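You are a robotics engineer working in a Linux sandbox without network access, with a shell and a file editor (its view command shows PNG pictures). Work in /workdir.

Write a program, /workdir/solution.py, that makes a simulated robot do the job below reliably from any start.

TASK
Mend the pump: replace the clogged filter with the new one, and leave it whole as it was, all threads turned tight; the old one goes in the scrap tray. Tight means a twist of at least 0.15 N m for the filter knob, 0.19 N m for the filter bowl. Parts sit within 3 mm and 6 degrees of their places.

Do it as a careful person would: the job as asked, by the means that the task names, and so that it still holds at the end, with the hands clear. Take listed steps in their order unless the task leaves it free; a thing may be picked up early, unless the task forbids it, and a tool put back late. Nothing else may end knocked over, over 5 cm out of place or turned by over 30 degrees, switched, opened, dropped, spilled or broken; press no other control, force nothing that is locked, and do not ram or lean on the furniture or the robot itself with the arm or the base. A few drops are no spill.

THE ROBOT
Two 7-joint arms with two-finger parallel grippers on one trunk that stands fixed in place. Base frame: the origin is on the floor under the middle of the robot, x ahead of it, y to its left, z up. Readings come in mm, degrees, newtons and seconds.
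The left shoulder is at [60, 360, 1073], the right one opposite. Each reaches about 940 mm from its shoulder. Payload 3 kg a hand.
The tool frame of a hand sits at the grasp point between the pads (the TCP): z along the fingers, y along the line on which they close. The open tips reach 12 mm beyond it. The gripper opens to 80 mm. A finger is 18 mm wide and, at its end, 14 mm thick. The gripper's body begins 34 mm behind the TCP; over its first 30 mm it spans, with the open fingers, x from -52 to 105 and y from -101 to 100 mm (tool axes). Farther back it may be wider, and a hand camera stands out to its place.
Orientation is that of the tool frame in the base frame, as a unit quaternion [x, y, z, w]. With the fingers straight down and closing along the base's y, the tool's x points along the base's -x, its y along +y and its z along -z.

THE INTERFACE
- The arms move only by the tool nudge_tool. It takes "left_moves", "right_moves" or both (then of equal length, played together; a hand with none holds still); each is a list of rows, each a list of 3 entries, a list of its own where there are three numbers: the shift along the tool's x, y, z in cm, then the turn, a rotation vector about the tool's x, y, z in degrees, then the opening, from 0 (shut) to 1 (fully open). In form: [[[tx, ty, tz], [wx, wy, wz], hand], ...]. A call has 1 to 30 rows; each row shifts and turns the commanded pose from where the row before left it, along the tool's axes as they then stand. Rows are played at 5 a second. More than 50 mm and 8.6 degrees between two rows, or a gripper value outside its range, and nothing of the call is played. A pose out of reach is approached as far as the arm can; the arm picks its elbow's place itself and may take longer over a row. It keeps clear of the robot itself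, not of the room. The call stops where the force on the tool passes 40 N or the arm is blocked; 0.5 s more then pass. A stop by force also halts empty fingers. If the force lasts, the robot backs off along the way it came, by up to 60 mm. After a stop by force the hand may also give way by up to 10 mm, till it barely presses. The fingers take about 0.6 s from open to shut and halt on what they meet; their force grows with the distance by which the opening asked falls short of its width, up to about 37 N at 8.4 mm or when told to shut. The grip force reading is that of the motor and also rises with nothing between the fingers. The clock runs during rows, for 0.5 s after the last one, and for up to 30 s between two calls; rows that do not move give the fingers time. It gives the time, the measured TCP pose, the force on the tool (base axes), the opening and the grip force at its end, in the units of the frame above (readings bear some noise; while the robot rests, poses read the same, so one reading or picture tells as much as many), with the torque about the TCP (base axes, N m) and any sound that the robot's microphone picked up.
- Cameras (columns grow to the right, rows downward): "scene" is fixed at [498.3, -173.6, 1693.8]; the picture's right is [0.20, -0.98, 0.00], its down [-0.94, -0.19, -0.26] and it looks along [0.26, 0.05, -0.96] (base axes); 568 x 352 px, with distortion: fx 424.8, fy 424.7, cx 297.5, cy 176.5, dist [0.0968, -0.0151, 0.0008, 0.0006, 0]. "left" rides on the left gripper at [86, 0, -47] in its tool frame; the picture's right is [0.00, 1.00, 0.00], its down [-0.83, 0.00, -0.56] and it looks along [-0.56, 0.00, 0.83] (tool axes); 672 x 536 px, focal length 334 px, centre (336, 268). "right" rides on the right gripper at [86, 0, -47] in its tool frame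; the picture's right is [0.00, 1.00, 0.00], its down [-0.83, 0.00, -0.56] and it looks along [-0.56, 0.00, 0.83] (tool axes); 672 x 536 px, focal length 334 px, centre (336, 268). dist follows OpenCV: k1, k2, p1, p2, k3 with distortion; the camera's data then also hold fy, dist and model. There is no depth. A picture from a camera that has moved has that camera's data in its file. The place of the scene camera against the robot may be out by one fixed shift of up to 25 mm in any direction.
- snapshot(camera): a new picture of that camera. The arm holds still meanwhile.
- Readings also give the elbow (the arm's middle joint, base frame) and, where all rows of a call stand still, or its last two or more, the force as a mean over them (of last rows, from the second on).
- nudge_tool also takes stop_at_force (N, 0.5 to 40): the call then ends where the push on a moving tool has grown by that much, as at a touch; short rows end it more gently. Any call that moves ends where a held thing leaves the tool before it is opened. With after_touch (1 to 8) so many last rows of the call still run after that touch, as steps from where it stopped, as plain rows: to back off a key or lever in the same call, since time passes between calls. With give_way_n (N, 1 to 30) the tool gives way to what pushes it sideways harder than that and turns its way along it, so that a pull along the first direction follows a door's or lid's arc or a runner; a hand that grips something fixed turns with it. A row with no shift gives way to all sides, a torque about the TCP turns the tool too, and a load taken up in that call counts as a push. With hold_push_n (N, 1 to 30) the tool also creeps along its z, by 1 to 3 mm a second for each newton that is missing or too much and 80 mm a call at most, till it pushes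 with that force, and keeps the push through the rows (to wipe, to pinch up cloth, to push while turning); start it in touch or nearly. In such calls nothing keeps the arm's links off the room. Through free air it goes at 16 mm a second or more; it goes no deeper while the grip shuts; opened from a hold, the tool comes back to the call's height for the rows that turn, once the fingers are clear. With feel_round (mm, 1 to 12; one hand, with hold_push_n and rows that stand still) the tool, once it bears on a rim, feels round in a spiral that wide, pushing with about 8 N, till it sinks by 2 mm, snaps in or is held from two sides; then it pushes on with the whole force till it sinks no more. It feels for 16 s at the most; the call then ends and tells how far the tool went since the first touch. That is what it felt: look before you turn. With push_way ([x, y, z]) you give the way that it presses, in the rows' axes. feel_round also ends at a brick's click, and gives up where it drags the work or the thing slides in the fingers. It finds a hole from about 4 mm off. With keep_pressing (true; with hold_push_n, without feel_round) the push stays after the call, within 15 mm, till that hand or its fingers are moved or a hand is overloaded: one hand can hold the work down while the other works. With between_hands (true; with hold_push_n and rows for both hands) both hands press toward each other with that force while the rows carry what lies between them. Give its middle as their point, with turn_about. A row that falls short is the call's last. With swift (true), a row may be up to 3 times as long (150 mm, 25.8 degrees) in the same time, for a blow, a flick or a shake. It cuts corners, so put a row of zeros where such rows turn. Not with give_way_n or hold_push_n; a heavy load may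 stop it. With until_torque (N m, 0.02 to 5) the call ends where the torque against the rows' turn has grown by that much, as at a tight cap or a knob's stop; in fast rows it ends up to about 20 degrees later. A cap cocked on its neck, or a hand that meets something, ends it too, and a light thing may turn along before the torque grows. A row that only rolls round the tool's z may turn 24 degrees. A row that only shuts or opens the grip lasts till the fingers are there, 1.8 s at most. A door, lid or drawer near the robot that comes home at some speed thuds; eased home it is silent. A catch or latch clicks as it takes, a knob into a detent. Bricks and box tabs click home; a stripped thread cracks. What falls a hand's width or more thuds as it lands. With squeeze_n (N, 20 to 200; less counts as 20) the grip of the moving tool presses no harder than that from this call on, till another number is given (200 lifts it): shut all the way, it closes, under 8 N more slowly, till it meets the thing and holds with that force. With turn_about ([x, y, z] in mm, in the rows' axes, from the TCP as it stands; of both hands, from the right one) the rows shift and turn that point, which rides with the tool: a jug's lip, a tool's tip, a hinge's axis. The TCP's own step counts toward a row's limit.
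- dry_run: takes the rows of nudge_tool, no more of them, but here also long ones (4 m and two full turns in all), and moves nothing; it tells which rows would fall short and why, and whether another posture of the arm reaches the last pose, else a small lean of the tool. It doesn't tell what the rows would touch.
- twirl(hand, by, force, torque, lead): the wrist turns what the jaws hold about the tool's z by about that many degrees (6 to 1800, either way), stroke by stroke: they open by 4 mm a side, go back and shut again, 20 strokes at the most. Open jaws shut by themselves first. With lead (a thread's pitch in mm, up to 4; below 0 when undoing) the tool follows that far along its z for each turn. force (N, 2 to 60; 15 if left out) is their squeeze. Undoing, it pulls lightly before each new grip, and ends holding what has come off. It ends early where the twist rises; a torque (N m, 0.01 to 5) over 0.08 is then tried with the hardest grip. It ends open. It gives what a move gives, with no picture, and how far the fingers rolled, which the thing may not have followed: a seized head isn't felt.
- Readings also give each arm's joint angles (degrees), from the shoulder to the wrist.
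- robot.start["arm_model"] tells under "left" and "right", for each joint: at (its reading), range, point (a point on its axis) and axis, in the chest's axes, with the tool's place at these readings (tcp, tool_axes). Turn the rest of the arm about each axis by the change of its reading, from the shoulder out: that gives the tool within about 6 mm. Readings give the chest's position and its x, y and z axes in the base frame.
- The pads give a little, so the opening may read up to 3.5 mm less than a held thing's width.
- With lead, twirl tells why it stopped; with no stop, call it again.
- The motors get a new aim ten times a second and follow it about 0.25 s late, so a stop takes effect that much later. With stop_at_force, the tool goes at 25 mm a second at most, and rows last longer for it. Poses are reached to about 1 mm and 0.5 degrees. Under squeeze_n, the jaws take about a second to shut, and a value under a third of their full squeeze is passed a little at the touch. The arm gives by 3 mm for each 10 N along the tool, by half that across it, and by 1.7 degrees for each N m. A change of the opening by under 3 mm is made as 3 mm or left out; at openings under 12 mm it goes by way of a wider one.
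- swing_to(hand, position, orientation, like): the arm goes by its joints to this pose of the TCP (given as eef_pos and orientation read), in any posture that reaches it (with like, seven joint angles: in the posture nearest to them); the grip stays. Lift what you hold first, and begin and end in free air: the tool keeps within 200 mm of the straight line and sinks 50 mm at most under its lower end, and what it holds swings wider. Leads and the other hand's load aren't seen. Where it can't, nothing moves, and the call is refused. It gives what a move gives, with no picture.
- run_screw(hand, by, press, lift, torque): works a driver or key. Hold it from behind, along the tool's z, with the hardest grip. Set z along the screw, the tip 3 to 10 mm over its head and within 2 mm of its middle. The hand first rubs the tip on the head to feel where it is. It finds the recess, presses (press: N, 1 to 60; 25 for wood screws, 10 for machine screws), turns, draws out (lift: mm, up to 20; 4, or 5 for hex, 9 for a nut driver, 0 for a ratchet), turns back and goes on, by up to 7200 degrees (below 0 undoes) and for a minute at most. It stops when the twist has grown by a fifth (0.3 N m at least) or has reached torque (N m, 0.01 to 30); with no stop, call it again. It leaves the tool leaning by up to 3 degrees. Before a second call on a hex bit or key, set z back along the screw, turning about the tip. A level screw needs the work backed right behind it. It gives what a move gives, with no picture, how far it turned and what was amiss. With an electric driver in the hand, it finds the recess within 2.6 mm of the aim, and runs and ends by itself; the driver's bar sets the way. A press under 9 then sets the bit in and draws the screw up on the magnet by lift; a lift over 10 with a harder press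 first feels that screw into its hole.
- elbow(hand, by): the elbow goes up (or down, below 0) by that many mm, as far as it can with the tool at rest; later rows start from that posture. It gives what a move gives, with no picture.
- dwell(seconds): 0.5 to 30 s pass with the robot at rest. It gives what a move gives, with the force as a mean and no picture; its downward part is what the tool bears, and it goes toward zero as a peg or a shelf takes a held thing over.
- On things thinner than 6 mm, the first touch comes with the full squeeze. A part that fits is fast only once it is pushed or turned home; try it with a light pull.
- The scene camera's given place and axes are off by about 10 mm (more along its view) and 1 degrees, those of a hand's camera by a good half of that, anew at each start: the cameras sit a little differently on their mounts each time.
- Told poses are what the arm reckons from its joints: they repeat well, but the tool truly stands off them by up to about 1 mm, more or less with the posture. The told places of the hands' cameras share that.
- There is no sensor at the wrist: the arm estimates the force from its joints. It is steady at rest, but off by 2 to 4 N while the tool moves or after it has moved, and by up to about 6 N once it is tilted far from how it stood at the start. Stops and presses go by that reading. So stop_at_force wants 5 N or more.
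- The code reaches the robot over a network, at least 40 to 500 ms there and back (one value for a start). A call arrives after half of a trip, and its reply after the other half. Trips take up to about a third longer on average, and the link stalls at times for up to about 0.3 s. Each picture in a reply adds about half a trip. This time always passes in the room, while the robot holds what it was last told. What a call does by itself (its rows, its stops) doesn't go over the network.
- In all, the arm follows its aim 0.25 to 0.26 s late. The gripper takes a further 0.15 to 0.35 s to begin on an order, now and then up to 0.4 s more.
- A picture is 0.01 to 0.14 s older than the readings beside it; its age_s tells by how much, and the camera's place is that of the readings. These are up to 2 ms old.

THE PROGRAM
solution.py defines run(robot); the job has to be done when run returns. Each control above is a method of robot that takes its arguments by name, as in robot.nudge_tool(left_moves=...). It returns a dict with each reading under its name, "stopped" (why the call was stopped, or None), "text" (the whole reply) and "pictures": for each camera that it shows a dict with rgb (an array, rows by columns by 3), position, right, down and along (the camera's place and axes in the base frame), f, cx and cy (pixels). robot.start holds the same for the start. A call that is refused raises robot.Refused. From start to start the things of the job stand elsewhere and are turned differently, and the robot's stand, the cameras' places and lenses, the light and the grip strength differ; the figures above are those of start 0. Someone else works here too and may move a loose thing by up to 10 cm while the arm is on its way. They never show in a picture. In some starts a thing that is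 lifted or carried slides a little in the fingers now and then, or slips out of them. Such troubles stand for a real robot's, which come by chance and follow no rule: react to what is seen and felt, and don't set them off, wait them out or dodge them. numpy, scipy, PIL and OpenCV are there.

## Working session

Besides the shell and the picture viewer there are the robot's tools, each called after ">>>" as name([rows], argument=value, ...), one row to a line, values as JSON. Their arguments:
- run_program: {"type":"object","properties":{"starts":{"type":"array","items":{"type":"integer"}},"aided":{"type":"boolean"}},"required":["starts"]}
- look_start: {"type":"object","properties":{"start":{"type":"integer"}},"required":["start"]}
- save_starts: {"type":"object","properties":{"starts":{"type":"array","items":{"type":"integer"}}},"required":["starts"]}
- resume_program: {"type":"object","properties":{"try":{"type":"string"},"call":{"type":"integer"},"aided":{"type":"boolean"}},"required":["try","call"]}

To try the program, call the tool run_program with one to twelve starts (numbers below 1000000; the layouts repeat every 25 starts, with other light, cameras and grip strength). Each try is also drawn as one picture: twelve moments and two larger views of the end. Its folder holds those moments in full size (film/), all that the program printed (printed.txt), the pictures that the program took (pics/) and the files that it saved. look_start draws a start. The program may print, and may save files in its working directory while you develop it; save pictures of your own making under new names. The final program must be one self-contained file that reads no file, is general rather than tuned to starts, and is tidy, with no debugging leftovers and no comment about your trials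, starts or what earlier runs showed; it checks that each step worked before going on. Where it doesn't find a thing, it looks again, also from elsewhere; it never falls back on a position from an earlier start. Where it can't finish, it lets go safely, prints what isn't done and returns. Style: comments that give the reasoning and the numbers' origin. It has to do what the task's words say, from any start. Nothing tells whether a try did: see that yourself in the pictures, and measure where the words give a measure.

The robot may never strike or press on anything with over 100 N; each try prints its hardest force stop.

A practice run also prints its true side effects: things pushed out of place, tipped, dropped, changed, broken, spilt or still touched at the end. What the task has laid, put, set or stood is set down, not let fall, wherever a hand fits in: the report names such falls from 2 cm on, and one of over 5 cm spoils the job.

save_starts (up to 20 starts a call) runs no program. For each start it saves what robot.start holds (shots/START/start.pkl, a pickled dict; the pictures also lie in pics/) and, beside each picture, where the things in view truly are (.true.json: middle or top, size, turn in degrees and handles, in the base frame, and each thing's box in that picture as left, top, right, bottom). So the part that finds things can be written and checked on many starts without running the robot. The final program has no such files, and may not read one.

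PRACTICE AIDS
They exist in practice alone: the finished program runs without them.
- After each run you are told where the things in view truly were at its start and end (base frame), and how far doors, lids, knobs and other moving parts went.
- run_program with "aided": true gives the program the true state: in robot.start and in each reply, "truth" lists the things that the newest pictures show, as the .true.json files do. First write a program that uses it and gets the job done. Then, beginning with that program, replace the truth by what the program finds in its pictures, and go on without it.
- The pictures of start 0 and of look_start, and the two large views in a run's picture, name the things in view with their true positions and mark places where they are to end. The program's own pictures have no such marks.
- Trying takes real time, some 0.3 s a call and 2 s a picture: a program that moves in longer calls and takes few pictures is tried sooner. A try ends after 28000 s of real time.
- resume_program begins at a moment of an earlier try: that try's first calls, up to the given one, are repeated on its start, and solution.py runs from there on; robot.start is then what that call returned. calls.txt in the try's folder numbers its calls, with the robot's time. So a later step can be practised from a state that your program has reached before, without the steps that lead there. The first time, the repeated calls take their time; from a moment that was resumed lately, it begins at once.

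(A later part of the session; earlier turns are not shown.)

```bash
cd /workdir; cat dev/p2_vis.py
```

```text
# ---------------------------------------------------------------- geometry

def unit(v):
    v = np.asarray(v, float)
    return v / np.maximum(np.linalg.norm(v, axis=-1, keepdims=True), 1e-9)


def dot(a, b):
    return np.sum(a * b, axis=-1)


def turn(rotvec):
    return Rotation.from_rotvec(rotvec, degrees=True).as_matrix()


def angle(a, b):
    return np.degrees(np.arccos(np.clip(dot(unit(a), unit(b)), -1, 1)))


def apart(a, b):
    """Distance as seen from above."""
    return np.linalg.norm(np.asarray(a)[..., :2] - np.asarray(b)[..., :2], axis=-1)


def level(heading):
    return np.array([np.cos(np.radians(heading)), np.sin(np.radians(heading)), 0.0])


def heading_of(way):
    return np.degrees(np.arctan2(way[1], way[0]))


def inside(outline, point):
    """How far a point lies inside an outline as seen from above; below 0 if it lies outside."""
    return cv2.pointPolygonTest(outline[:, :2].astype(np.float32), tuple(map(float, point[:2])), True)


def largest_patch(points, spacing):
    """The convex outline of the largest connected patch among these points of a grid."""
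    corner = points[:, :2].min(0)
    cells = np.round((points[:, :2] - corner) / spacing).astype(int)
    mask = np.zeros(cells.max(0)[::-1] + 1, np.uint8)
    mask[cells[:, 1], cells[:, 0]] = 1
    patch = max(cv2.findContours(mask, cv2.RETR_EXTERNAL, cv2.CHAIN_APPROX_SIMPLE)[0], key=cv2.contourArea)
    return corner + spacing * cv2.convexHull(patch)[:, 0]


def grid(around, reach, spacing):
    """A level disc of points."""
    ticks = np.arange(-reach, reach + 0.01, spacing)
    points = np.stack(np.meshgrid(ticks, ticks, [0.0]), axis=-1).reshape(-1, 3)
    return around + points[np.linalg.norm(points, axis=1) <= reach]


def moved(pose, by):
    """The pose(s) after a shift (by[:3]) and a turn about the middle (by[3:])."""
    return Pose(pose.middle + by[..., :3], turn(by[..., 3:]) @ pose.axis)


def play(shift, tilt=(0, 0, 0), frame=np.eye(3)):
    """How far a pose is likely to be off along and about the axes of a frame."""
    return np.kron(np.eye(2), frame) * np.r_[shift, tilt]


# ---------------------------------------------------------------- seeing

# A finger as two blocks, each by its corners: half width, distance from the pad's face, tool z.
FINGER = [[(10, -1, 13), (10, 15, 13), (10, -1, -11), (10, 18, -11)],
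          [(10, 3, -10), (10, 20, 0), (13, 12, -45), (13, 38, -45)]]


class View:
    """One picture of a hand's camera. mount (a shift and a turn in the camera's axes) corrects
    the told place of the camera; all views share it, so that refining it improves them all."""

    def __init__(self, picture, mount, tcp, tool, width):
        self.rgb = picture["rgb"].astype(np.float32)
        self.told_eye = np.array(picture["position"], float)
        axes = np.array([picture[k] for k in ("right", "down", "along")]).T
        self.told_axes = Rotation.from_matrix(axes).as_matrix()
        self.focal, self.centre = picture["f"], np.array([picture["cx"], picture["cy"]])
        self.mount, self.tcp, self.tool, self.width = mount, tcp, tool, width
        self.blurred = {}
        self.fingers = np.zeros(self.rgb.shape[:2], np.uint8)
        for side in (-1, 1):
            for block in FINGER:
                corners = np.array([[s * x, side * (width / 2 + y), z] for x, y, z in block for s in (-1, 1)])
                hull = cv2.convexHull(self.project(tcp + corners @ tool.T).astype(np.int32))
                cv2.fillConvexPoly(self.fingers, hull, 1)

    @property
    def eye(self):
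        return self.told_eye + self.told_axes @ self.mount[:3]

    @property
    def axes(self):
        return self.told_axes @ turn(self.mount[3:])

    def project(self, points):
        q = (points - self.eye) @ self.axes
        return self.centre + self.focal * q[..., :2] / np.maximum(q[..., 2:], 1.0)

    def onto(self, pixels, height):
        """Where the rays through these pixels meet a level plane."""
        rays = np.c_[(pixels - self.centre) / self.focal, np.ones(len(pixels))] @ self.axes.T
        return self.eye + rays * (height - self.eye[2]) / np.minimum(rays[:, 2:], -0.01)

    def scale(self, points):
        """Pixels per mm at these points."""
        return self.focal / np.maximum((points - self.eye) @ self.axes[:, 2], 30.0)

    def shows(self, points):
        """Which points lie in the picture and not behind a finger. The camera sits midway
        between the pads, so they cannot hide what lies between their planes."""
        pixels = self.project(points)
        inside = np.clip(pixels, 4, np.array(self.fingers.shape[::-1]) - 5)
        between = abs((points - self.tcp) @ self.tool[:, 1]) < self.width / 2 + 2
        hidden = self.fingers[inside[..., 1].astype(int), inside[..., 0].astype(int)] > 0
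        return (inside == pixels).all(-1) & (between | ~hidden)

    def colours(self, pixels, blur=0.8):
        blur = round(float(blur), 1)
        if blur not in self.blurred:
            self.blurred[blur] = cv2.GaussianBlur(self.rgb, (0, 0), blur)
        flat = pixels.reshape(-1, 2).astype(np.float32)
        block = np.pad(flat, ((0, -len(flat) % 1000), (0, 0))).reshape(-1, 1000, 2)  # remap wants an image
        found = cv2.remap(self.blurred[blur], block, None, cv2.INTER_LINEAR, borderMode=cv2.BORDER_REPLICATE)
        return found.reshape(-1, 3)[:len(flat)].reshape(*pixels.shape[:-1], 3)


def contour(shape, poses, eye):
    """Points on the edges that a shape shows to the eye, for one pose or many; with each the
    edge's direction, the direction out of the surface it bounds, and whether it is visible.

    low, high: the arc of that end which belongs to the outline; side: the two straight
    edges; lip: where the facing end meets the side; bore: the hole in the facing end;
    through: the far rim of a ring's hole, as seen through the ring."""
    middle, axis = np.broadcast_arrays(np.atleast_2d(poses.middle), np.atleast_2d(poses.axis))
    height = dot(eye - middle, axis)[:, None]
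    across = eye - middle - height * axis
    away = np.linalg.norm(across, axis=1)[:, None]
    axis, toward = axis[:, None], unit(across + 1e-6)[:, None]
    beside = np.cross(axis, toward)
    pieces = []
    for c in shape:
        t = (np.arange(c.count) + 0.5) / c.count * 2 - 1
        graze = np.arccos(np.minimum(c.radius / np.maximum(away, 1e-6), 1))
        near, far = graze * t, np.pi + (np.pi - graze) * t
        from_top = height > (c.low + c.high) / 2
        end, end_shown = np.where(from_top, c.high, c.low), (height > c.high + 3) | (height < c.low - 3)
        around, z, lean, shown = {
            "low": (np.where(height < c.low, far, near), c.low, -1, True),
            "high": (np.where(height > c.high, far, near), c.high, 1, True),
            "side": (graze * np.sign(t), c.low + abs(t) * (c.high - c.low), 0, away > 1.2 * c.radius),
            "lip": (near, end, np.where(from_top, -1, 1), end_shown),
            "bore": (np.pi * t, end, 0, end_shown),
            "through": (np.pi + 1.2 * t, c.low + c.high - end, 0, abs(height - end) > 0.5 * away),
        }[c.kind]
        around, z, lean, shown = (np.broadcast_to(a, near.shape)[..., None] for a in (around, z, lean, shown))
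        radial = np.cos(around) * toward + np.sin(around) * beside
        along = np.broadcast_to(axis, radial.shape) if c.kind == "side" else np.cross(axis, radial)
        pieces.append((middle[:, None] + c.radius * radial + z * axis, along, radial + lean * axis, shown[..., 0]))
    return [np.concatenate(same, axis=1) for same in zip(*pieces)]


def drawn(view, shape, poses):
    """The contour in a picture: points, their pixels, outward normals, visibility and keys."""
    points, along, outward, shown = contour(shape, poses, view.eye)
    pixels = view.project(points)
    normals = unit(view.project(points + 0.2 * along) - pixels)[..., ::-1] * [1, -1]
    normals *= np.sign(dot(normals, view.project(points + 0.2 * outward) - pixels))[..., None]
    keys = np.concatenate([np.tile(c.key, (c.count, 1)) for c in shape])
    return points, pixels, normals, shown & view.shows(points), keys


def contrast(inner, outer, keys):
    """The step in colour that a key asks for, as a share of the brightness there. The 25 grey
    levels added keep grain in dark places from counting as edges."""
    step = np.where(keys.any(-1), dot(inner - outer, keys), np.sqrt(np.mean((inner - outer) ** 2, axis=-1)))
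    return step / ((inner + outer).mean(-1) / 2 + 25)


def match(view, shape, poses, slack):
    """For many poses, how well the picture bears them out (1 at best), forgiving slack mm."""
    points, pixels, normals, shown, keys = drawn(view, shape, poses)
    gap = 1 + slack * view.scale(points)[..., None]
    inner, outer = (view.colours(pixels + s * gap * normals, np.median(gap) / 2) for s in (-1, 1))
    votes = np.clip(contrast(inner, outer, keys) / 0.25, -0.5, 1) * shown
    return votes.sum(1) / np.maximum(shown.sum(1), 0.7 * len(keys))


def edges(view, shape, pose, reach):
    """For each visible contour point, the strongest fitting edge within reach pixels of it:
    the point, the edge's place (to a fraction of a pixel), its normal and its weight."""
    points, pixels, normals, shown, keys = drawn(view, shape, pose)
    points, pixels, normals, keys = points[shown], pixels[shown], normals[shown], keys[shown[0]]
    if not len(points):
        return points, pixels, normals, np.zeros(0)
    offsets = np.arange(-reach - 1.5, reach + 1.6, 0.5)
    line = pixels[:, None] + offsets[:, None] * normals[:, None]
    profile = sum(view.colours(line + k * normals[:, None, ::-1] * [1, -1]) for k in (-1, 0, 1)) / 3
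    rise, offsets = contrast(profile[:, :-4], profile[:, 4:], keys[:, None]), offsets[3:-3]
    peaks = np.where((rise[:, 1:-1] >= rise[:, :-2]) & (rise[:, 1:-1] > rise[:, 2:]), rise[:, 1:-1], 0)
    each, best = np.arange(len(points)), (peaks * np.exp(-0.5 * (offsets / reach) ** 2)).argmax(1)
    a, b, c = (rise[each, best + k] for k in range(3))
    offset = offsets[best] + 0.25 * np.clip((a - c) / np.minimum(a - 2 * b + c, -1e-6), -1, 1)
    return points, pixels + offset[:, None] * normals, normals, np.clip((peaks[each, best] - 0.03) / 0.08, 0, 1)


def support(view, shape, pose):
    """The share of a contour that has a clear edge right on it (within 1.2 px or 0.7 mm)."""
    points, found, normals, weight = edges(view, shape, pose, 3)
    close = abs(dot(view.project(points) - found, normals)) < max(1.2, 0.7 * view.scale(pose.middle))
    return np.sum(weight * close) / max(len(points), 0.7 * sum(c.count for c in shape))


def fit(views, shape, pose, leeway, start=np.zeros(6), mount_play=np.zeros(6)):
    """Lay the contour on the edges in all views by least squares. The pose may move as far as
    its leeway makes likely; given a mount_play, the camera's mount is refined with it."""
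    mount, free = views[0].mount, np.flatnonzero(mount_play)
    x = np.r_[start, mount[free] / mount_play[free]]

    def misses(x, seen, at):
        mount[free] = x[6:] * mount_play[free]
        by = leeway @ x[:6]
        out = []
        for view, (points, found, normals, weight) in zip(views, seen):
            points = pose.middle + by[:3] + (points - pose.middle - at[:3]) @ turn(at[3:]) @ turn(by[3:]).T
            off = dot(view.project(points) - found, normals)
            out.append(weight * off / (1 + off ** 2) ** 0.25)  # stray edges count less than squared
        return np.concatenate(out + [x])

    for reach in (4, 2.5, 2):
        at = leeway @ x[:6]
        seen = [edges(view, shape, moved(pose, at), reach) for view in views]
        x = least_squares(misses, x, args=(seen, at), method="lm", max_nfev=150).x
        mount[free] = x[6:] * mount_play[free]
    return moved(pose, leeway @ x[:6])


def settle(view, shape, pose, leeway):
    """From a rough pose to the exact one: ever narrower clouds of guesses, then the fit."""
    cloud = np.random.default_rng(0).uniform(-1, 1, (400, 6)) * leeway.any(0)
    best = np.zeros(6)
    for width in (2.0, 1.0, 0.5, 0.2):
        guesses = best + width * cloud
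        scores = match(view, shape, moved(pose, guesses @ leeway.T), 0.2 * width * abs(leeway[:3]).max())
        best = guesses[(scores - 0.003 * dot(guesses, guesses)).argmax()]
    return fit([view], shape, pose, leeway, best)


def hunt(view, shape, lies, reach, tilt=(0, 0, 0), rise=0.5, count=4, possible=None):
    """Search level discs of that reach round the poses in lies; possible may rule out middles.
    Gives the most promising places, each settled, as (support, pose) with the best first."""
    spacing = max(c.radius for c in shape) / 4
    sparse = tuple(c._replace(count=c.count // 4) for c in shape)
    scored = []
    for lie in lies:
        middles = grid(lie.middle, reach, spacing)
        middles = middles[view.shows(middles)]
        for some in np.array_split(middles, len(middles) // 5000 + 1) if len(middles) else []:
            some = some[np.argsort(-match(view, sparse, Pose(some, lie.axis), 0.6 * spacing))[:150]]
            some = (some[possible(some)] if possible else some)[:40]
            if len(some):
                scores = match(view, shape, Pose(some, lie.axis), 0.5 * spacing)
                scored += [(score, Pose(middle, lie.axis)) for score, middle in zip(scores, some)]
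    chosen = []
    for _, pose in sorted(scored, key=lambda s: -s[0]):
        if all(np.linalg.norm(pose.middle - p.middle) > 2 * spacing or angle(pose.axis, p.axis) > 40 for p in chosen):
            chosen.append(pose)
            if len(chosen) == count:
                break
    poses = [settle(view, shape, pose, play((spacing / 2, spacing / 2, rise), tilt)) for pose in chosen]
    return sorted(((support(view, shape, pose), pose) for pose in poses), key=lambda s: -s[0])


def blueness(colours):
    """log(blue / red): hardly changed by shade, and it sets the parts apart from each other."""
    return np.log((colours[..., 2] + 6) / (colours[..., 0] + 6))


def tinted(view, part, middles):
    """Whether a part there would have the right colour; the two filters differ in nothing else."""
    body = middles[..., None, :] + np.random.default_rng(0).uniform(-0.45, 0.45, (60, 3)) * part.radius
    tint = np.median(blueness(view.colours(view.project(body))), axis=-1)
    return (part.blueness[0] < tint) & (tint < part.blueness[1])


def pump_heading(view, foot):
    """The way from the stem to the pump's middle: where the top's rectangle is palest."""
    x, y = np.meshgrid(np.linspace(40, PUMP_LONG - 5, 12), np.linspace(5 - PUMP_SHORT, PUMP_SHORT - 5, 12))

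    def paleness(heading):
        top = foot + PUMP_TOP * UP + x[..., None] * level(heading) + y[..., None] * level(heading + 90)
        return np.mean(view.colours(view.project(top)).min(-1) * view.shows(top))

    return max(range(0, 360, 2), key=paleness)


def scrap_rim(view, table):
    """The corners of the red tray, or None unless all of it is in view."""
    smooth = cv2.GaussianBlur(view.rgb, (0, 0), 1.2)
    red = (smooth[..., 0] > 2.1 * smooth[..., 1:].max(-1) + 5).astype(np.uint8)
    red = cv2.morphologyEx(red, cv2.MORPH_OPEN, np.ones((3, 3), np.uint8))
    blobs = cv2.findContours(red, cv2.RETR_EXTERNAL, cv2.CHAIN_APPROX_NONE)[0]
    for blob in sorted(blobs, key=cv2.contourArea, reverse=True)[:2]:
        rim = view.onto(blob[:, 0], table + SCRAP_RIM - 4)  # the outline is partly rim, partly wall
        box = cv2.minAreaRect(rim[:, :2].astype(np.float32))
        if np.allclose(sorted(box[1]), SCRAP_SIZE, atol=30):
            return np.c_[cv2.boxPoints(box), np.full(4, table)]
    return None


def bare_table(views, points):
    """Which points of the table's plane show, in some view, nothing but the table's top: its
    prevailing hue, no deep dark (that is the floor) and no sharp edge (that is some thing)."""
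    bare = np.zeros(len(points), bool)
    for view in views:
        pixels, shown = view.project(points), view.shows(points)
        if shown.any():
            colour = np.log(view.colours(pixels, 2.0) + 6)
            sharp = abs(np.log(view.colours(pixels, 1.0) + 6) - np.log(view.colours(pixels, 3.0) + 6)).max(-1)
            off = colour - np.median(colour[shown], axis=0)
            bare |= shown & (np.ptp(off, axis=1) < 0.35) & (off[:, 0] > -0.8) & (sharp < 0.1)
    return bare
```

```bash
cd /workdir; cat dev/p3_arm.py; sed -n 1,330p dev/p4_job.py
```

```text
# ---------------------------------------------------------------- the arm

FINGERTIP = 12.1  # how far the fingertips reach beyond the TCP
SHOULDER = np.array([60.0, -360.0, 1073.0])
STILL = (0.0, 0.0, 0.0)

# A stance of the hand. yaw turns it about the vertical; at 0 the fingers close along y and the
# camera is on the robot's side. lean then tips it about the closing line, camera side up.
Stance = namedtuple("Stance", "tcp yaw lean")


def facing(yaw, lean):
    return turn(yaw * UP) @ turn([0.0, lean, 0.0]) @ np.diag([-1.0, 1.0, -1.0])


def between(start, goal, share):
    return Stance(*(a + share * (b - a) for a, b in zip(start, goal)))


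def at_height(stance, z):
    return stance._replace(tcp=np.r_[stance.tcp[:2], z])


def shifted(stance, by):
    return stance._replace(tcp=stance.tcp + by)


def hand_boxes(opening):
    """The room that the hand takes, as boxes in the tool frame; mirrored in y, one half is given."""
    pad = opening / 2
    return np.array([[(-10, pad, -12), (10, pad + 18, FINGERTIP)],  # a finger's end
                     [(-13, pad, -34), (13, pad + 32, -12)],  # its root
                     [(-22, 0, -130), (22, 101, -34)],  # the palm
                     [(-52, 0, -130), (105, 19, -41)],  # the camera, and the box across from it
                     [(-60, 0, -260), (60, 60, -95)]])  # the wrist


def hand_drop(lean):
    """How far the lowest corner of the hand lies under the TCP."""
    boxes = hand_boxes(80.0)
    down = -UP @ facing(0.0, lean)
    return np.maximum(boxes[:, 0] * down, boxes[:, 1] * down).sum(1).max()


def clearance(stance, boxes, points):
    """The gap between boxes that ride with the tool and the nearest of these points."""
    local = (points - stance.tcp) @ facing(stance.yaw, stance.lean)
    local[:, 1] = abs(local[:, 1])
    return min(np.linalg.norm(np.maximum(0, np.maximum(low - local, local - high)), axis=1).min(initial=np.inf)
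               for low, high in boxes)


class Arm:
    def __init__(self, robot, side):
        self.robot, self.side, self.reply = robot, side, robot.start
        self.opening = 80.0
        self.mount = np.zeros(6)

    def read(self, name):
        return np.array(self.reply[f"{self.side}_{name}"], float)

    @property
    def tcp(self):
        return self.read("eef_pos")

    @property
    def tool(self):
        return Rotation.from_quat(self.read("orientation")).as_matrix()

    @property
    def width(self):
        return float(self.read("width"))

    @property
    def stance(self):
        """The wrist turns through nearly a full circle, and its last joint tells which way round
        the yaw has to be counted: with the arm ahead, the two add up to about 20."""
        tool = self.tool
        yaw = np.degrees(np.arctan2(-tool[0, 1], tool[1, 1]))
        yaw += 360 * np.round((20 - self.read("joint angles")[6] - yaw) / 360)
        return Stance(self.tcp, yaw, np.degrees(np.arctan2(-tool[:, 2] @ level(yaw), -tool[2, 2])))

    def call(self, control, **arguments):
        """Run a control and give the reason why it stopped early ("" if it did not)."""
        self.reply = getattr(self.robot, control)(**arguments)
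        stopped = self.reply["stopped"] or ""
        if "left the tool" in stopped:
            raise Mishap("it slipped out of the fingers")
        return stopped

    def rows(self, steps):
        return [[(np.array(shift) / 10).tolist(), list(map(float, spin)), self.opening / 80] for shift, spin in steps]

    def play(self, steps, **options):
        """Play (shift in mm, turn) steps, given in the tool's axes, at the present opening."""
        rows = self.rows(steps)
        for first in range(0, len(rows), 30):
            stopped = self.call("nudge_tool", **{f"{self.side}_moves": rows[first:first + 30]}, **options)
            if stopped:
                return stopped
        return ""

    def steps_along(self, way, stride, swing=8.0):
        """Straight legs through some stances. They start from the measured pose, so that errors
        do not add up from move to move."""
        start, tool, steps = self.stance, self.tool, []
        for goal in way:
            shift, spin = goal.tcp - start.tcp, np.hypot(goal.yaw - start.yaw, goal.lean - start.lean)
            count = int(np.ceil(max(np.linalg.norm(shift) / stride, spin / swing, 1)))
            for share in np.arange(1, count + 1) / count:
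                ahead = facing(*between(start, goal, share)[1:])
                steps.append((tool.T @ shift / count, Rotation.from_matrix(tool.T @ ahead).as_rotvec(degrees=True)))
                tool = ahead
            start = goal
        return steps

    def reaches(self, goal):
        rows = self.rows(self.steps_along([goal], 80.0, 25.0))
        return "every row is in reach" in self.robot.dry_run(**{f"{self.side}_moves": rows})["text"]

    def go(self, goal, within=2.5, stride=35.0, via=()):
        """Move through free air. A long move ends up to 2 mm off, which a second one takes out."""
        for way in ([*via, goal], [goal], [goal]):
            if self.play(self.steps_along(way, stride)):
                raise Mishap("the hand met something on its way")
            if np.linalg.norm(self.tcp - goal.tcp) < within:
                return
        if np.linalg.norm(self.tcp - goal.tcp) > max(within, 4):
            raise Mishap("the arm does not get there")

    def feel(self, shift, slack=0.0, stride=3.5):
        """Move by that much unless something is in the way, and tell whether something was.
        The force estimate jumps by some newtons in motion, so a stop may be false: it counts
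        if it is within slack of the way's end, where it was expected, or if it comes twice."""
        goal, last = shifted(self.stance, shift), np.inf
        for _ in range(8):
            if not self.play(self.steps_along([goal], stride), stop_at_force=7):
                return False
            if np.linalg.norm(self.tcp - last) < 1.0 or np.linalg.norm(self.tcp - goal.tcp) < slack:
                break
            last = self.tcp
            self.play([(self.tool.T @ unit(shift) * -2.0, STILL)])
        return True

    def jaws(self, opening):
        """Open to that many mm, or shut with the hardest grip."""
        self.opening = float(opening)
        self.play([(STILL, STILL)], squeeze_n=200)

    def roll(self, by, stride=4.0):
        """Turn about the tool's axis; above 0 tightens a right-hand thread."""
        count = int(np.ceil(abs(by) / stride))
        self.play([(STILL, (0, 0, by / count))] * count)

    def look(self):
        picture = self.robot.snapshot(camera=self.side)["pictures"][self.side]
        return View(picture, self.mount, self.tcp, self.tool, self.width)


# ---------------------------------------------------------------- the job

# Places over the right arm's work area from which its camera takes in the table.
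OUTLOOKS = [np.array(p, float) for p in ((590, -190, 1060), (560, -480, 1060), (560, 40, 1060), (700, -330, 1060))]
LEFT_REST = np.array([430.0, 380.0, 1100.0])  # in front of its own shoulder, out of the right arm's way
TRAVEL = 200.0  # height of the empty TCP over the table: 10 clear of a bowl that hangs askew on the knob
CARRY = 142.0  # height of a carried part's lowest point at the stem: 13 over the knob
SKIM = 55.0  # and elsewhere: 11 over a filter that stands in a tray, the tallest loose thing but the bowl
GAPE = 18.0  # the jaws open this much wider than a part: 9 a side
YAWS = (-85.0, 222.0)  # what the wrist's last joint allows
LEANS = (-25.0, 60.0)  # what the table allows at a low grip before camera or palm touch it
# Support of a contour: a part in clear view has 0.8 to 1; a chance likeness up to 0.65, but
# under 0.4 in any other view.
SURE, LIKELY, FAINT = 0.75, 0.55, 0.48
TRIES = 6


def at_most(point, reach):
    """A point's x and y, drawn in toward the shoulder if it lies beyond that reach."""
    return SHOULDER[:2] + unit((point - SHOULDER)[:2]) * min(apart(point, SHOULDER), reach)


def lying(pose):
    return abs(pose.axis[2]) < 0.7


def tipped(*tilts):
    """Axes that are that many degrees off the vertical, all the way round."""
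    return [turn(tilt * level(heading)) @ UP for tilt in tilts for heading in range(0, 360, 20)]


def cloud(part, pose):
    """Points all over a part's round side."""
    across = unit(np.cross(pose.axis, [0.6, 0.8, 0.1]))
    ring = turn(np.outer(np.arange(0, 360, 20), pose.axis)) @ across * part.radius
    return np.concatenate([pose.middle + ring + z * pose.axis for z in np.linspace(-0.5, 0.5, 9) * part.height])


def pump_cloud():
    """Points all through the pump, in its own frame."""
    case = np.mgrid[-PUMP_SHORT:PUMP_LONG:19j, -PUMP_SHORT:PUMP_SHORT:12j, 0:PUMP_TOP:7j].reshape(3, -1).T
    posts = [grid(np.array([x, y, z]), radius, radius / np.ceil(radius / 5))
             for x, y, radius, top in POSTS for z in range(top, int(PUMP_TOP), -8)]
    return np.concatenate([case, *posts])


def depth(part, axis):
    """How far a part's lowest point lies under its middle."""
    return abs(axis[2]) * part.height / 2 + np.hypot(*axis[:2]) * part.radius


def slant(held):
    """The lean of the hand at which a held part (its pose in the tool frame) is upright."""
    return np.degrees(np.arctan2(held.axis[0], -held.axis[2]))


def by_ends(held):
    """Whether the pads are on a part's two ends rather than on its round side."""
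    return abs(held.axis[1]) > 0.7


def span(part, held):
    return part.height if by_ends(held) else 2 * part.radius


def holding(held, middle, yaw, lean):
    """The stance that brings a held part's middle to that place."""
    return Stance(middle - facing(yaw, lean) @ held.middle, yaw, lean)


def in_hand(pose, stance):
    """A part's pose in the tool frame once the jaws have shut, and so centred and squared it."""
    tool = facing(stance.yaw, stance.lean)
    held = Pose((pose.middle - stance.tcp) @ tool * [1, 0, 1], pose.axis @ tool)
    return held._replace(axis=unit(held.axis * ([0, 1, 0] if by_ends(held) else [1, 0, 1])))


def lean_to_set_down(held):
    """Upright if the hand can lean that far, or to within 22 degrees: the parts only topple
    beyond 35. Otherwise on its side, from where the next grip can stand it up."""
    wanted = 0.0 if by_ends(held) else (slant(held) + 110) % 360 - 110
    if not LEANS[0] - 22 <= wanted <= LEANS[1] + 22:
        wanted -= 90 * np.sign(wanted)
    return float(np.clip(wanted, *LEANS))


class Job:
    def __init__(self, robot):
        self.robot, self.arm = robot, Arm(robot, "right")
        self.foot = self.heading = self.tray = None  # of the pump's stem, its case, and the scrap tray
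        self.overviews = []
        self.places = {}  # where each part was last seen or left
        self.part = self.held = None  # what is in the hand, and its pose in the tool frame
        self.failed_grips = []  # yaws that did not work for the part now wanted
        self.decoys = []  # places where it seemed to be, but was not at a closer look
        self.clutter = []  # points at which the hand met something unforeseen

    # ------------------------------------------------------------ getting about

    def height(self, over_table):
        return self.foot[2] + over_table

    def safe_height(self, lean):
        """The height of the TCP at which the hand and its load clear everything on the table."""
        if self.part is None:
            return self.height(TRAVEL - FINGERTIP + hand_drop(lean))
        tool = facing(0.0, lean)
        load = depth(self.part, tool @ self.held.axis) - (tool @ self.held.middle)[2]
        return self.height(CARRY + max(load, hand_drop(lean)))

    def lowest_height(self, stance, points):
        """How low the hand and its load can come down at a stance with 13 to spare."""
        load = cloud(self.part, self.held)
        boxes = [*hand_boxes(self.arm.width), (load.min(0), load.max(0))]
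        top = z = self.safe_height(stance.lean)
        while z > top - CARRY + SKIM and clearance(at_height(stance, z - 6), boxes, points) > 13:
            z -= 6
        return z

    def rise(self):
        here = self.arm.stance
        if here.tcp[2] < self.safe_height(here.lean) - 3:
            self.arm.go(at_height(here, self.safe_height(here.lean)), stride=20)
        self.check_grip()

    def over(self, goal):
        """Go to a clear height above a stance (or to the stance itself, if that is higher).
        A part is carried no higher than the things on the way ask for: one that falls far can
        bounce off the table."""
        if self.part is None:
            self.rise()
            self.arm.go(at_height(goal, max(goal.tcp[2], self.safe_height(goal.lean))))
            return
        start, points = self.arm.stance, self.obstacles()
        count = int(max(apart(start.tcp, goal.tcp) / 15, np.hypot(goal.yaw - start.yaw, goal.lean - start.lean) / 7))
        way = [between(start, goal, share) for share in np.linspace(0, 1, count + 2)]
        heights = maximum_filter1d([self.lowest_height(stance, points) for stance in way], 3)  # corners get cut
        way = list(map(at_height, way, heights))
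        self.arm.go(at_height(goal, max(goal.tcp[2], heights[-1])), stride=22, via=way[:-1])
        self.check_grip()

    def obstacles(self, but=None):
        """Points on everything tall that the hand has to keep clear of."""
        points = [self.foot + pump_cloud() @ turn(self.heading * UP).T, np.reshape(self.clutter, (-1, 3))]
        if self.tray is not None:
            points += [np.linspace(a, b, 20) + SCRAP_RIM * UP for a, b in zip(self.tray, np.roll(self.tray, 1, 0))]
        points += [cloud(part, pose) for part, pose in self.places.items() if part not in (but, self.part)]
        return np.concatenate(points)

    def first_in_reach(self, choices):
        """Of (cost, stance, ...) choices, the cheapest that the arm reaches with 5 to spare."""
        for _, stance, *rest in sorted(choices, key=lambda choice: choice[0]):
            # The wrist's flange, 207 behind the TCP, never gets 830 from the shoulder: no need to ask.
            wrist = stance.tcp - 207 * facing(stance.yaw, stance.lean)[:, 2]
            if np.linalg.norm(wrist - SHOULDER) < 830:
                if self.arm.reaches(shifted(stance, 5 * unit(stance.tcp - SHOULDER))):
                    return stance, *rest
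        raise Mishap("there is no clear way for the hand to get there")

    # ------------------------------------------------------------ the pump

    def find_pump(self):
        """Find the stem, the height of the table, and how the camera really sits on the hand."""
        self.overviews = []
        for outlook in OUTLOOKS:
            self.arm.go(Stance(outlook, 0.0, 0.0))
            self.overviews.append(self.arm.look())
            ahead = [Pose(np.r_[outlook[:2] + [100, 0], z], UP) for z in range(640, 860, 25)]  # any usual table
            found = hunt(self.overviews[-1], WHOLE_STEM, ahead, 330, rise=12)
            if found and found[0][0] > 0.7:
                break
        else:
            raise Mishap("the pump is not to be seen")
        self.foot = found[0][1].middle
        views = self.overviews[-1:]

        # Seen from four sides, a wrong place of the camera turns with the hand while the stem
        # stays put; that sets the two apart. Only the height needs a touch.
        seen = []
        for yaw in (190.0, 100.0, -70.0, 0.0):
            self.over(Stance(self.foot + TRAVEL * UP, yaw, 0.0))
            view = self.arm.look()
            found = hunt(view, WHOLE_STEM, [Pose(self.foot + z * UP, UP) for z in (-10, 10)], 35, rise=8, count=2)
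            if found and found[0][0] > LIKELY:
                seen.append((view, found[0][1].middle))
        if len(seen) < 3:
            raise Mishap("the pump's stem is not to be made out")
        terms = np.vstack([np.c_[np.eye(3)[:, :2], -view.told_axes] for view, _ in seen])
        solved = np.linalg.lstsq(terms, np.concatenate([at - self.foot * UP for _, at in seen]), rcond=None)[0]
        self.foot[:2] = solved[:2]
        table = self.feel_top(BOWL, 25.0) - BOWL.seat - BOWL.height / 2
        self.arm.mount[:3] += solved[2:] + seen[0][0].told_axes.T @ UP * (table - self.foot[2])
        self.foot[2] = table

        # A hand camera sits off by some 5 mm and half a degree. The far view is added last, as
        # its edges only come within reach once the turn of the camera is roughly known.
        near = [view for view, _ in seen]
        for some in (near, near + views):
            pose = fit(some, WHOLE_STEM, Pose(self.foot, UP), play((2, 2, 0)), mount_play=np.repeat([5.0, 0.5], 3))
            self.foot = pose.middle
        if np.median([support(view, WHOLE_STEM, pose) for view in near]) < 0.65:
            self.arm.mount[:] = 0
            raise Mishap("the views of the pump do not agree")
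        self.places = {part: Pose(self.foot + part.seat * UP, UP) for part in (BOWL, KNOB, OLD)}
        self.survey(self.overviews)

    def survey(self, views=()):
        """Take stock from above: the lie of the pump and the scrap tray, and the free table."""
        self.overviews = list(views)
        for outlook in OUTLOOKS[len(views):2]:
            self.over(Stance(outlook, 0.0, 0.0))
            self.overviews.append(self.arm.look())
        central = min(self.overviews, key=lambda view: apart(view.tcp, self.foot))
        self.heading = pump_heading(central, self.foot)
        self.note_tray(central)

    def note_tray(self, view):
        rim = scrap_rim(view, self.foot[2])
        if rim is not None:
            self.tray = rim
        return rim is not None

    def note_stem(self, view, reach):
        """Update the stem from its flange, the one piece that shows whatever is on it. Where
        it was before, half of it will do: a fallen part may hide the rest."""
        for quality, pose in hunt(view, FLANGE, [Pose(self.foot, UP)], reach, rise=0.3):
            around = pose.middle + PUMP_TOP * UP + 38 * np.array([level(heading) for heading in range(0, 360, 10)])
            on_white = np.median(blueness(view.colours(view.project(around)))) > -0.45  # the wood is redder
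            if on_white and quality > (0.45 if apart(pose.middle, self.foot) < 1.5 else 0.8):
                shift = (pose.middle - self.foot) * [1, 1, 0]
                self.places = {part: Pose(at.middle + shift, at.axis) if self.mounted(part, at) else at
                               for part, at in self.places.items()}
                self.foot = self.foot + shift
                return True
        return False

    def visit_stem(self, yaw=0.0):
        """Hover right over the stem, wherever it now stands, and give the view from there."""
        before, other_ways = self.foot, cycle(zip(OUTLOOKS, (180.0, -70.0, 100.0, 0.0)))
        for _ in range(TRIES):
            self.over(Stance(self.foot, yaw, 0.0))
            view = self.arm.look()
            if not (self.note_stem(view, 10) or self.note_stem(view, 140)):
                outlook, yaw = next(other_ways)
                self.over(Stance(outlook, 0.0, 0.0))
                self.note_stem(self.arm.look(), 300)
            elif apart(self.foot, before) > 25:
                before = self.foot
                self.survey()
            elif apart(self.foot, self.arm.tcp) < 8:
                return view
        raise Mishap("the pump's stem is not to be seen")

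    def mounted(self, part, pose):
        """Whether a part sits on the stem, home or not."""
        return apart(pose.middle, self.foot) < 8 and pose.axis[2] > 0.97 and pose.middle[2] > self.height(part.seat - 5)

    def on_stem(self, view, part):
        """The pose of a part on the stem, or None if the view does not show it there. It may be
        home, rest on its thread, or have fallen back askew, which has to fit clearly better."""
        shape, guesses = part.mounted_shape, []
        for rise, leeway, handicap in ((0, play((0.4, 0.4, 2)), 0), (THREAD_LENGTH, play((0.4, 0.4, 2)), 0),
                                       (THREAD_LENGTH + 2, play((2.5, 2.5, 2), (4, 4, 0)), 0.15)):
            pose = settle(view, shape, Pose(self.foot + (part.seat + rise) * UP, UP), leeway)
            guesses.append((support(view, shape, pose) - handicap, pose))
        quality, pose = max(guesses, key=lambda guess: guess[0])
        return pose if quality > LIKELY and tinted(view, part, pose.middle) else None

    def feel_top(self, part, margin):
        """The height of the top of a part on the stem, by a light touch of the shut fingers."""
        expected = self.height(part.seat + part.height / 2 + FINGERTIP)
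        self.over(Stance(self.foot, 0.0, 0.0))
        self.arm.jaws(0)
        self.arm.go(Stance(np.r_[self.foot[:2], expected + margin], 0.0, 0.0), within=1.0, stride=15)
        touched = self.arm.feel(-2 * margin * UP)
        top = self.arm.tcp[2] - FINGERTIP
        self.arm.opening = 80.0
        self.arm.go(shifted(self.arm.stance, 15 * UP), stride=5)
        self.rise()
        if not touched:
            raise Mishap(f"the {part.name} is not to be felt on the pump")
        return top

    # ------------------------------------------------------------ finding loose parts

    def lies(self, part, around, rare):
        """How a loose part can come to rest on the table (trays included) or on the pump: as a
        rule it stands or lies; rarely it leans, or hangs with its mouth round the stem.
        Gives poses, the reach to search round them, their play in tilt, and whether on the pump."""
        signs = (1, -1) if part.thread else (1,)  # a filter is the same at both ends
        standing, sideways = ([UP], STILL), ([level(heading) for heading in range(0, 180, 15)], (2, 2, 5))
        floors = ((np.r_[around[:2], self.height(TRAY_FLOOR / 2)], 330, False),
                  (self.foot + (PUMP_LONG - PUMP_SHORT) / 2 * level(self.heading) + PUMP_TOP * UP, 105, True))
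        for axes, tilt in [(tipped(22, 45, 67), (6, 6, 6))] if rare else [standing, sideways]:
            for floor, reach, on_pump in floors:
                poses = [Pose(floor + depth(part, axis) * UP, sign * axis) for axis in axes for sign in signs]
                yield poses, reach, (4, 4, 0) if on_pump and tilt is STILL else tilt, on_pump
        if rare:
            mouths = product(range(95, 130, 6), tipped(12, 24, 36))  # from half way up the filter to the knob's top
            yield [Pose(self.foot + z * UP + part.height / 2 * axis, axis) for z, axis in mouths], 0, (5, 5, 0), True

    def likenesses(self, view, part, rare):
        """What may be the part in a view, as (support, pose)."""
        for poses, reach, tilt, on_pump in self.lies(part, view.tcp - 40 * view.tool[:, 0], rare):
            def possible(middles):
                return (self.on_case(middles) == on_pump) & tinted(view, part, middles)

            for quality, pose in hunt(view, part.shape, poses, reach, tilt, 1.5, 8, possible):
                if quality > FAINT and possible(pose.middle) and all(apart(pose.middle, at) > 8 for at in self.decoys):
                    yield quality, pose

    def pick_out(self, views, part, hunches):
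        """The pose of a loose part, or None. One view will do for a clear sight of a usual pose.
        Anything fainter or rarer joins the hunches, and counts once it holds in two views."""
        for rare in (False, True)[:len(views)]:
            for quality, pose in self.likenesses(views[-1], part, rare):
                if quality > SURE and not rare:
                    return pose
                hunches.append(pose)
            if hunches and len(views) > 1:
                poses = [fit(views, part.shape, pose, play((3, 3, 3), (4, 4, 4))) for pose in hunches]
                second = [sorted(support(view, part.shape, pose) for view in views)[-2] for pose in poses]
                if max(second) > FAINT:
                    return poses[np.argmax(second)]
        return None

    def on_case(self, points):
        along, across = (points - self.foot) @ level(self.heading), (points - self.foot) @ level(self.heading + 90)
        return (-PUMP_SHORT < along) & (along < PUMP_LONG) & (abs(across) < PUMP_SHORT)
```

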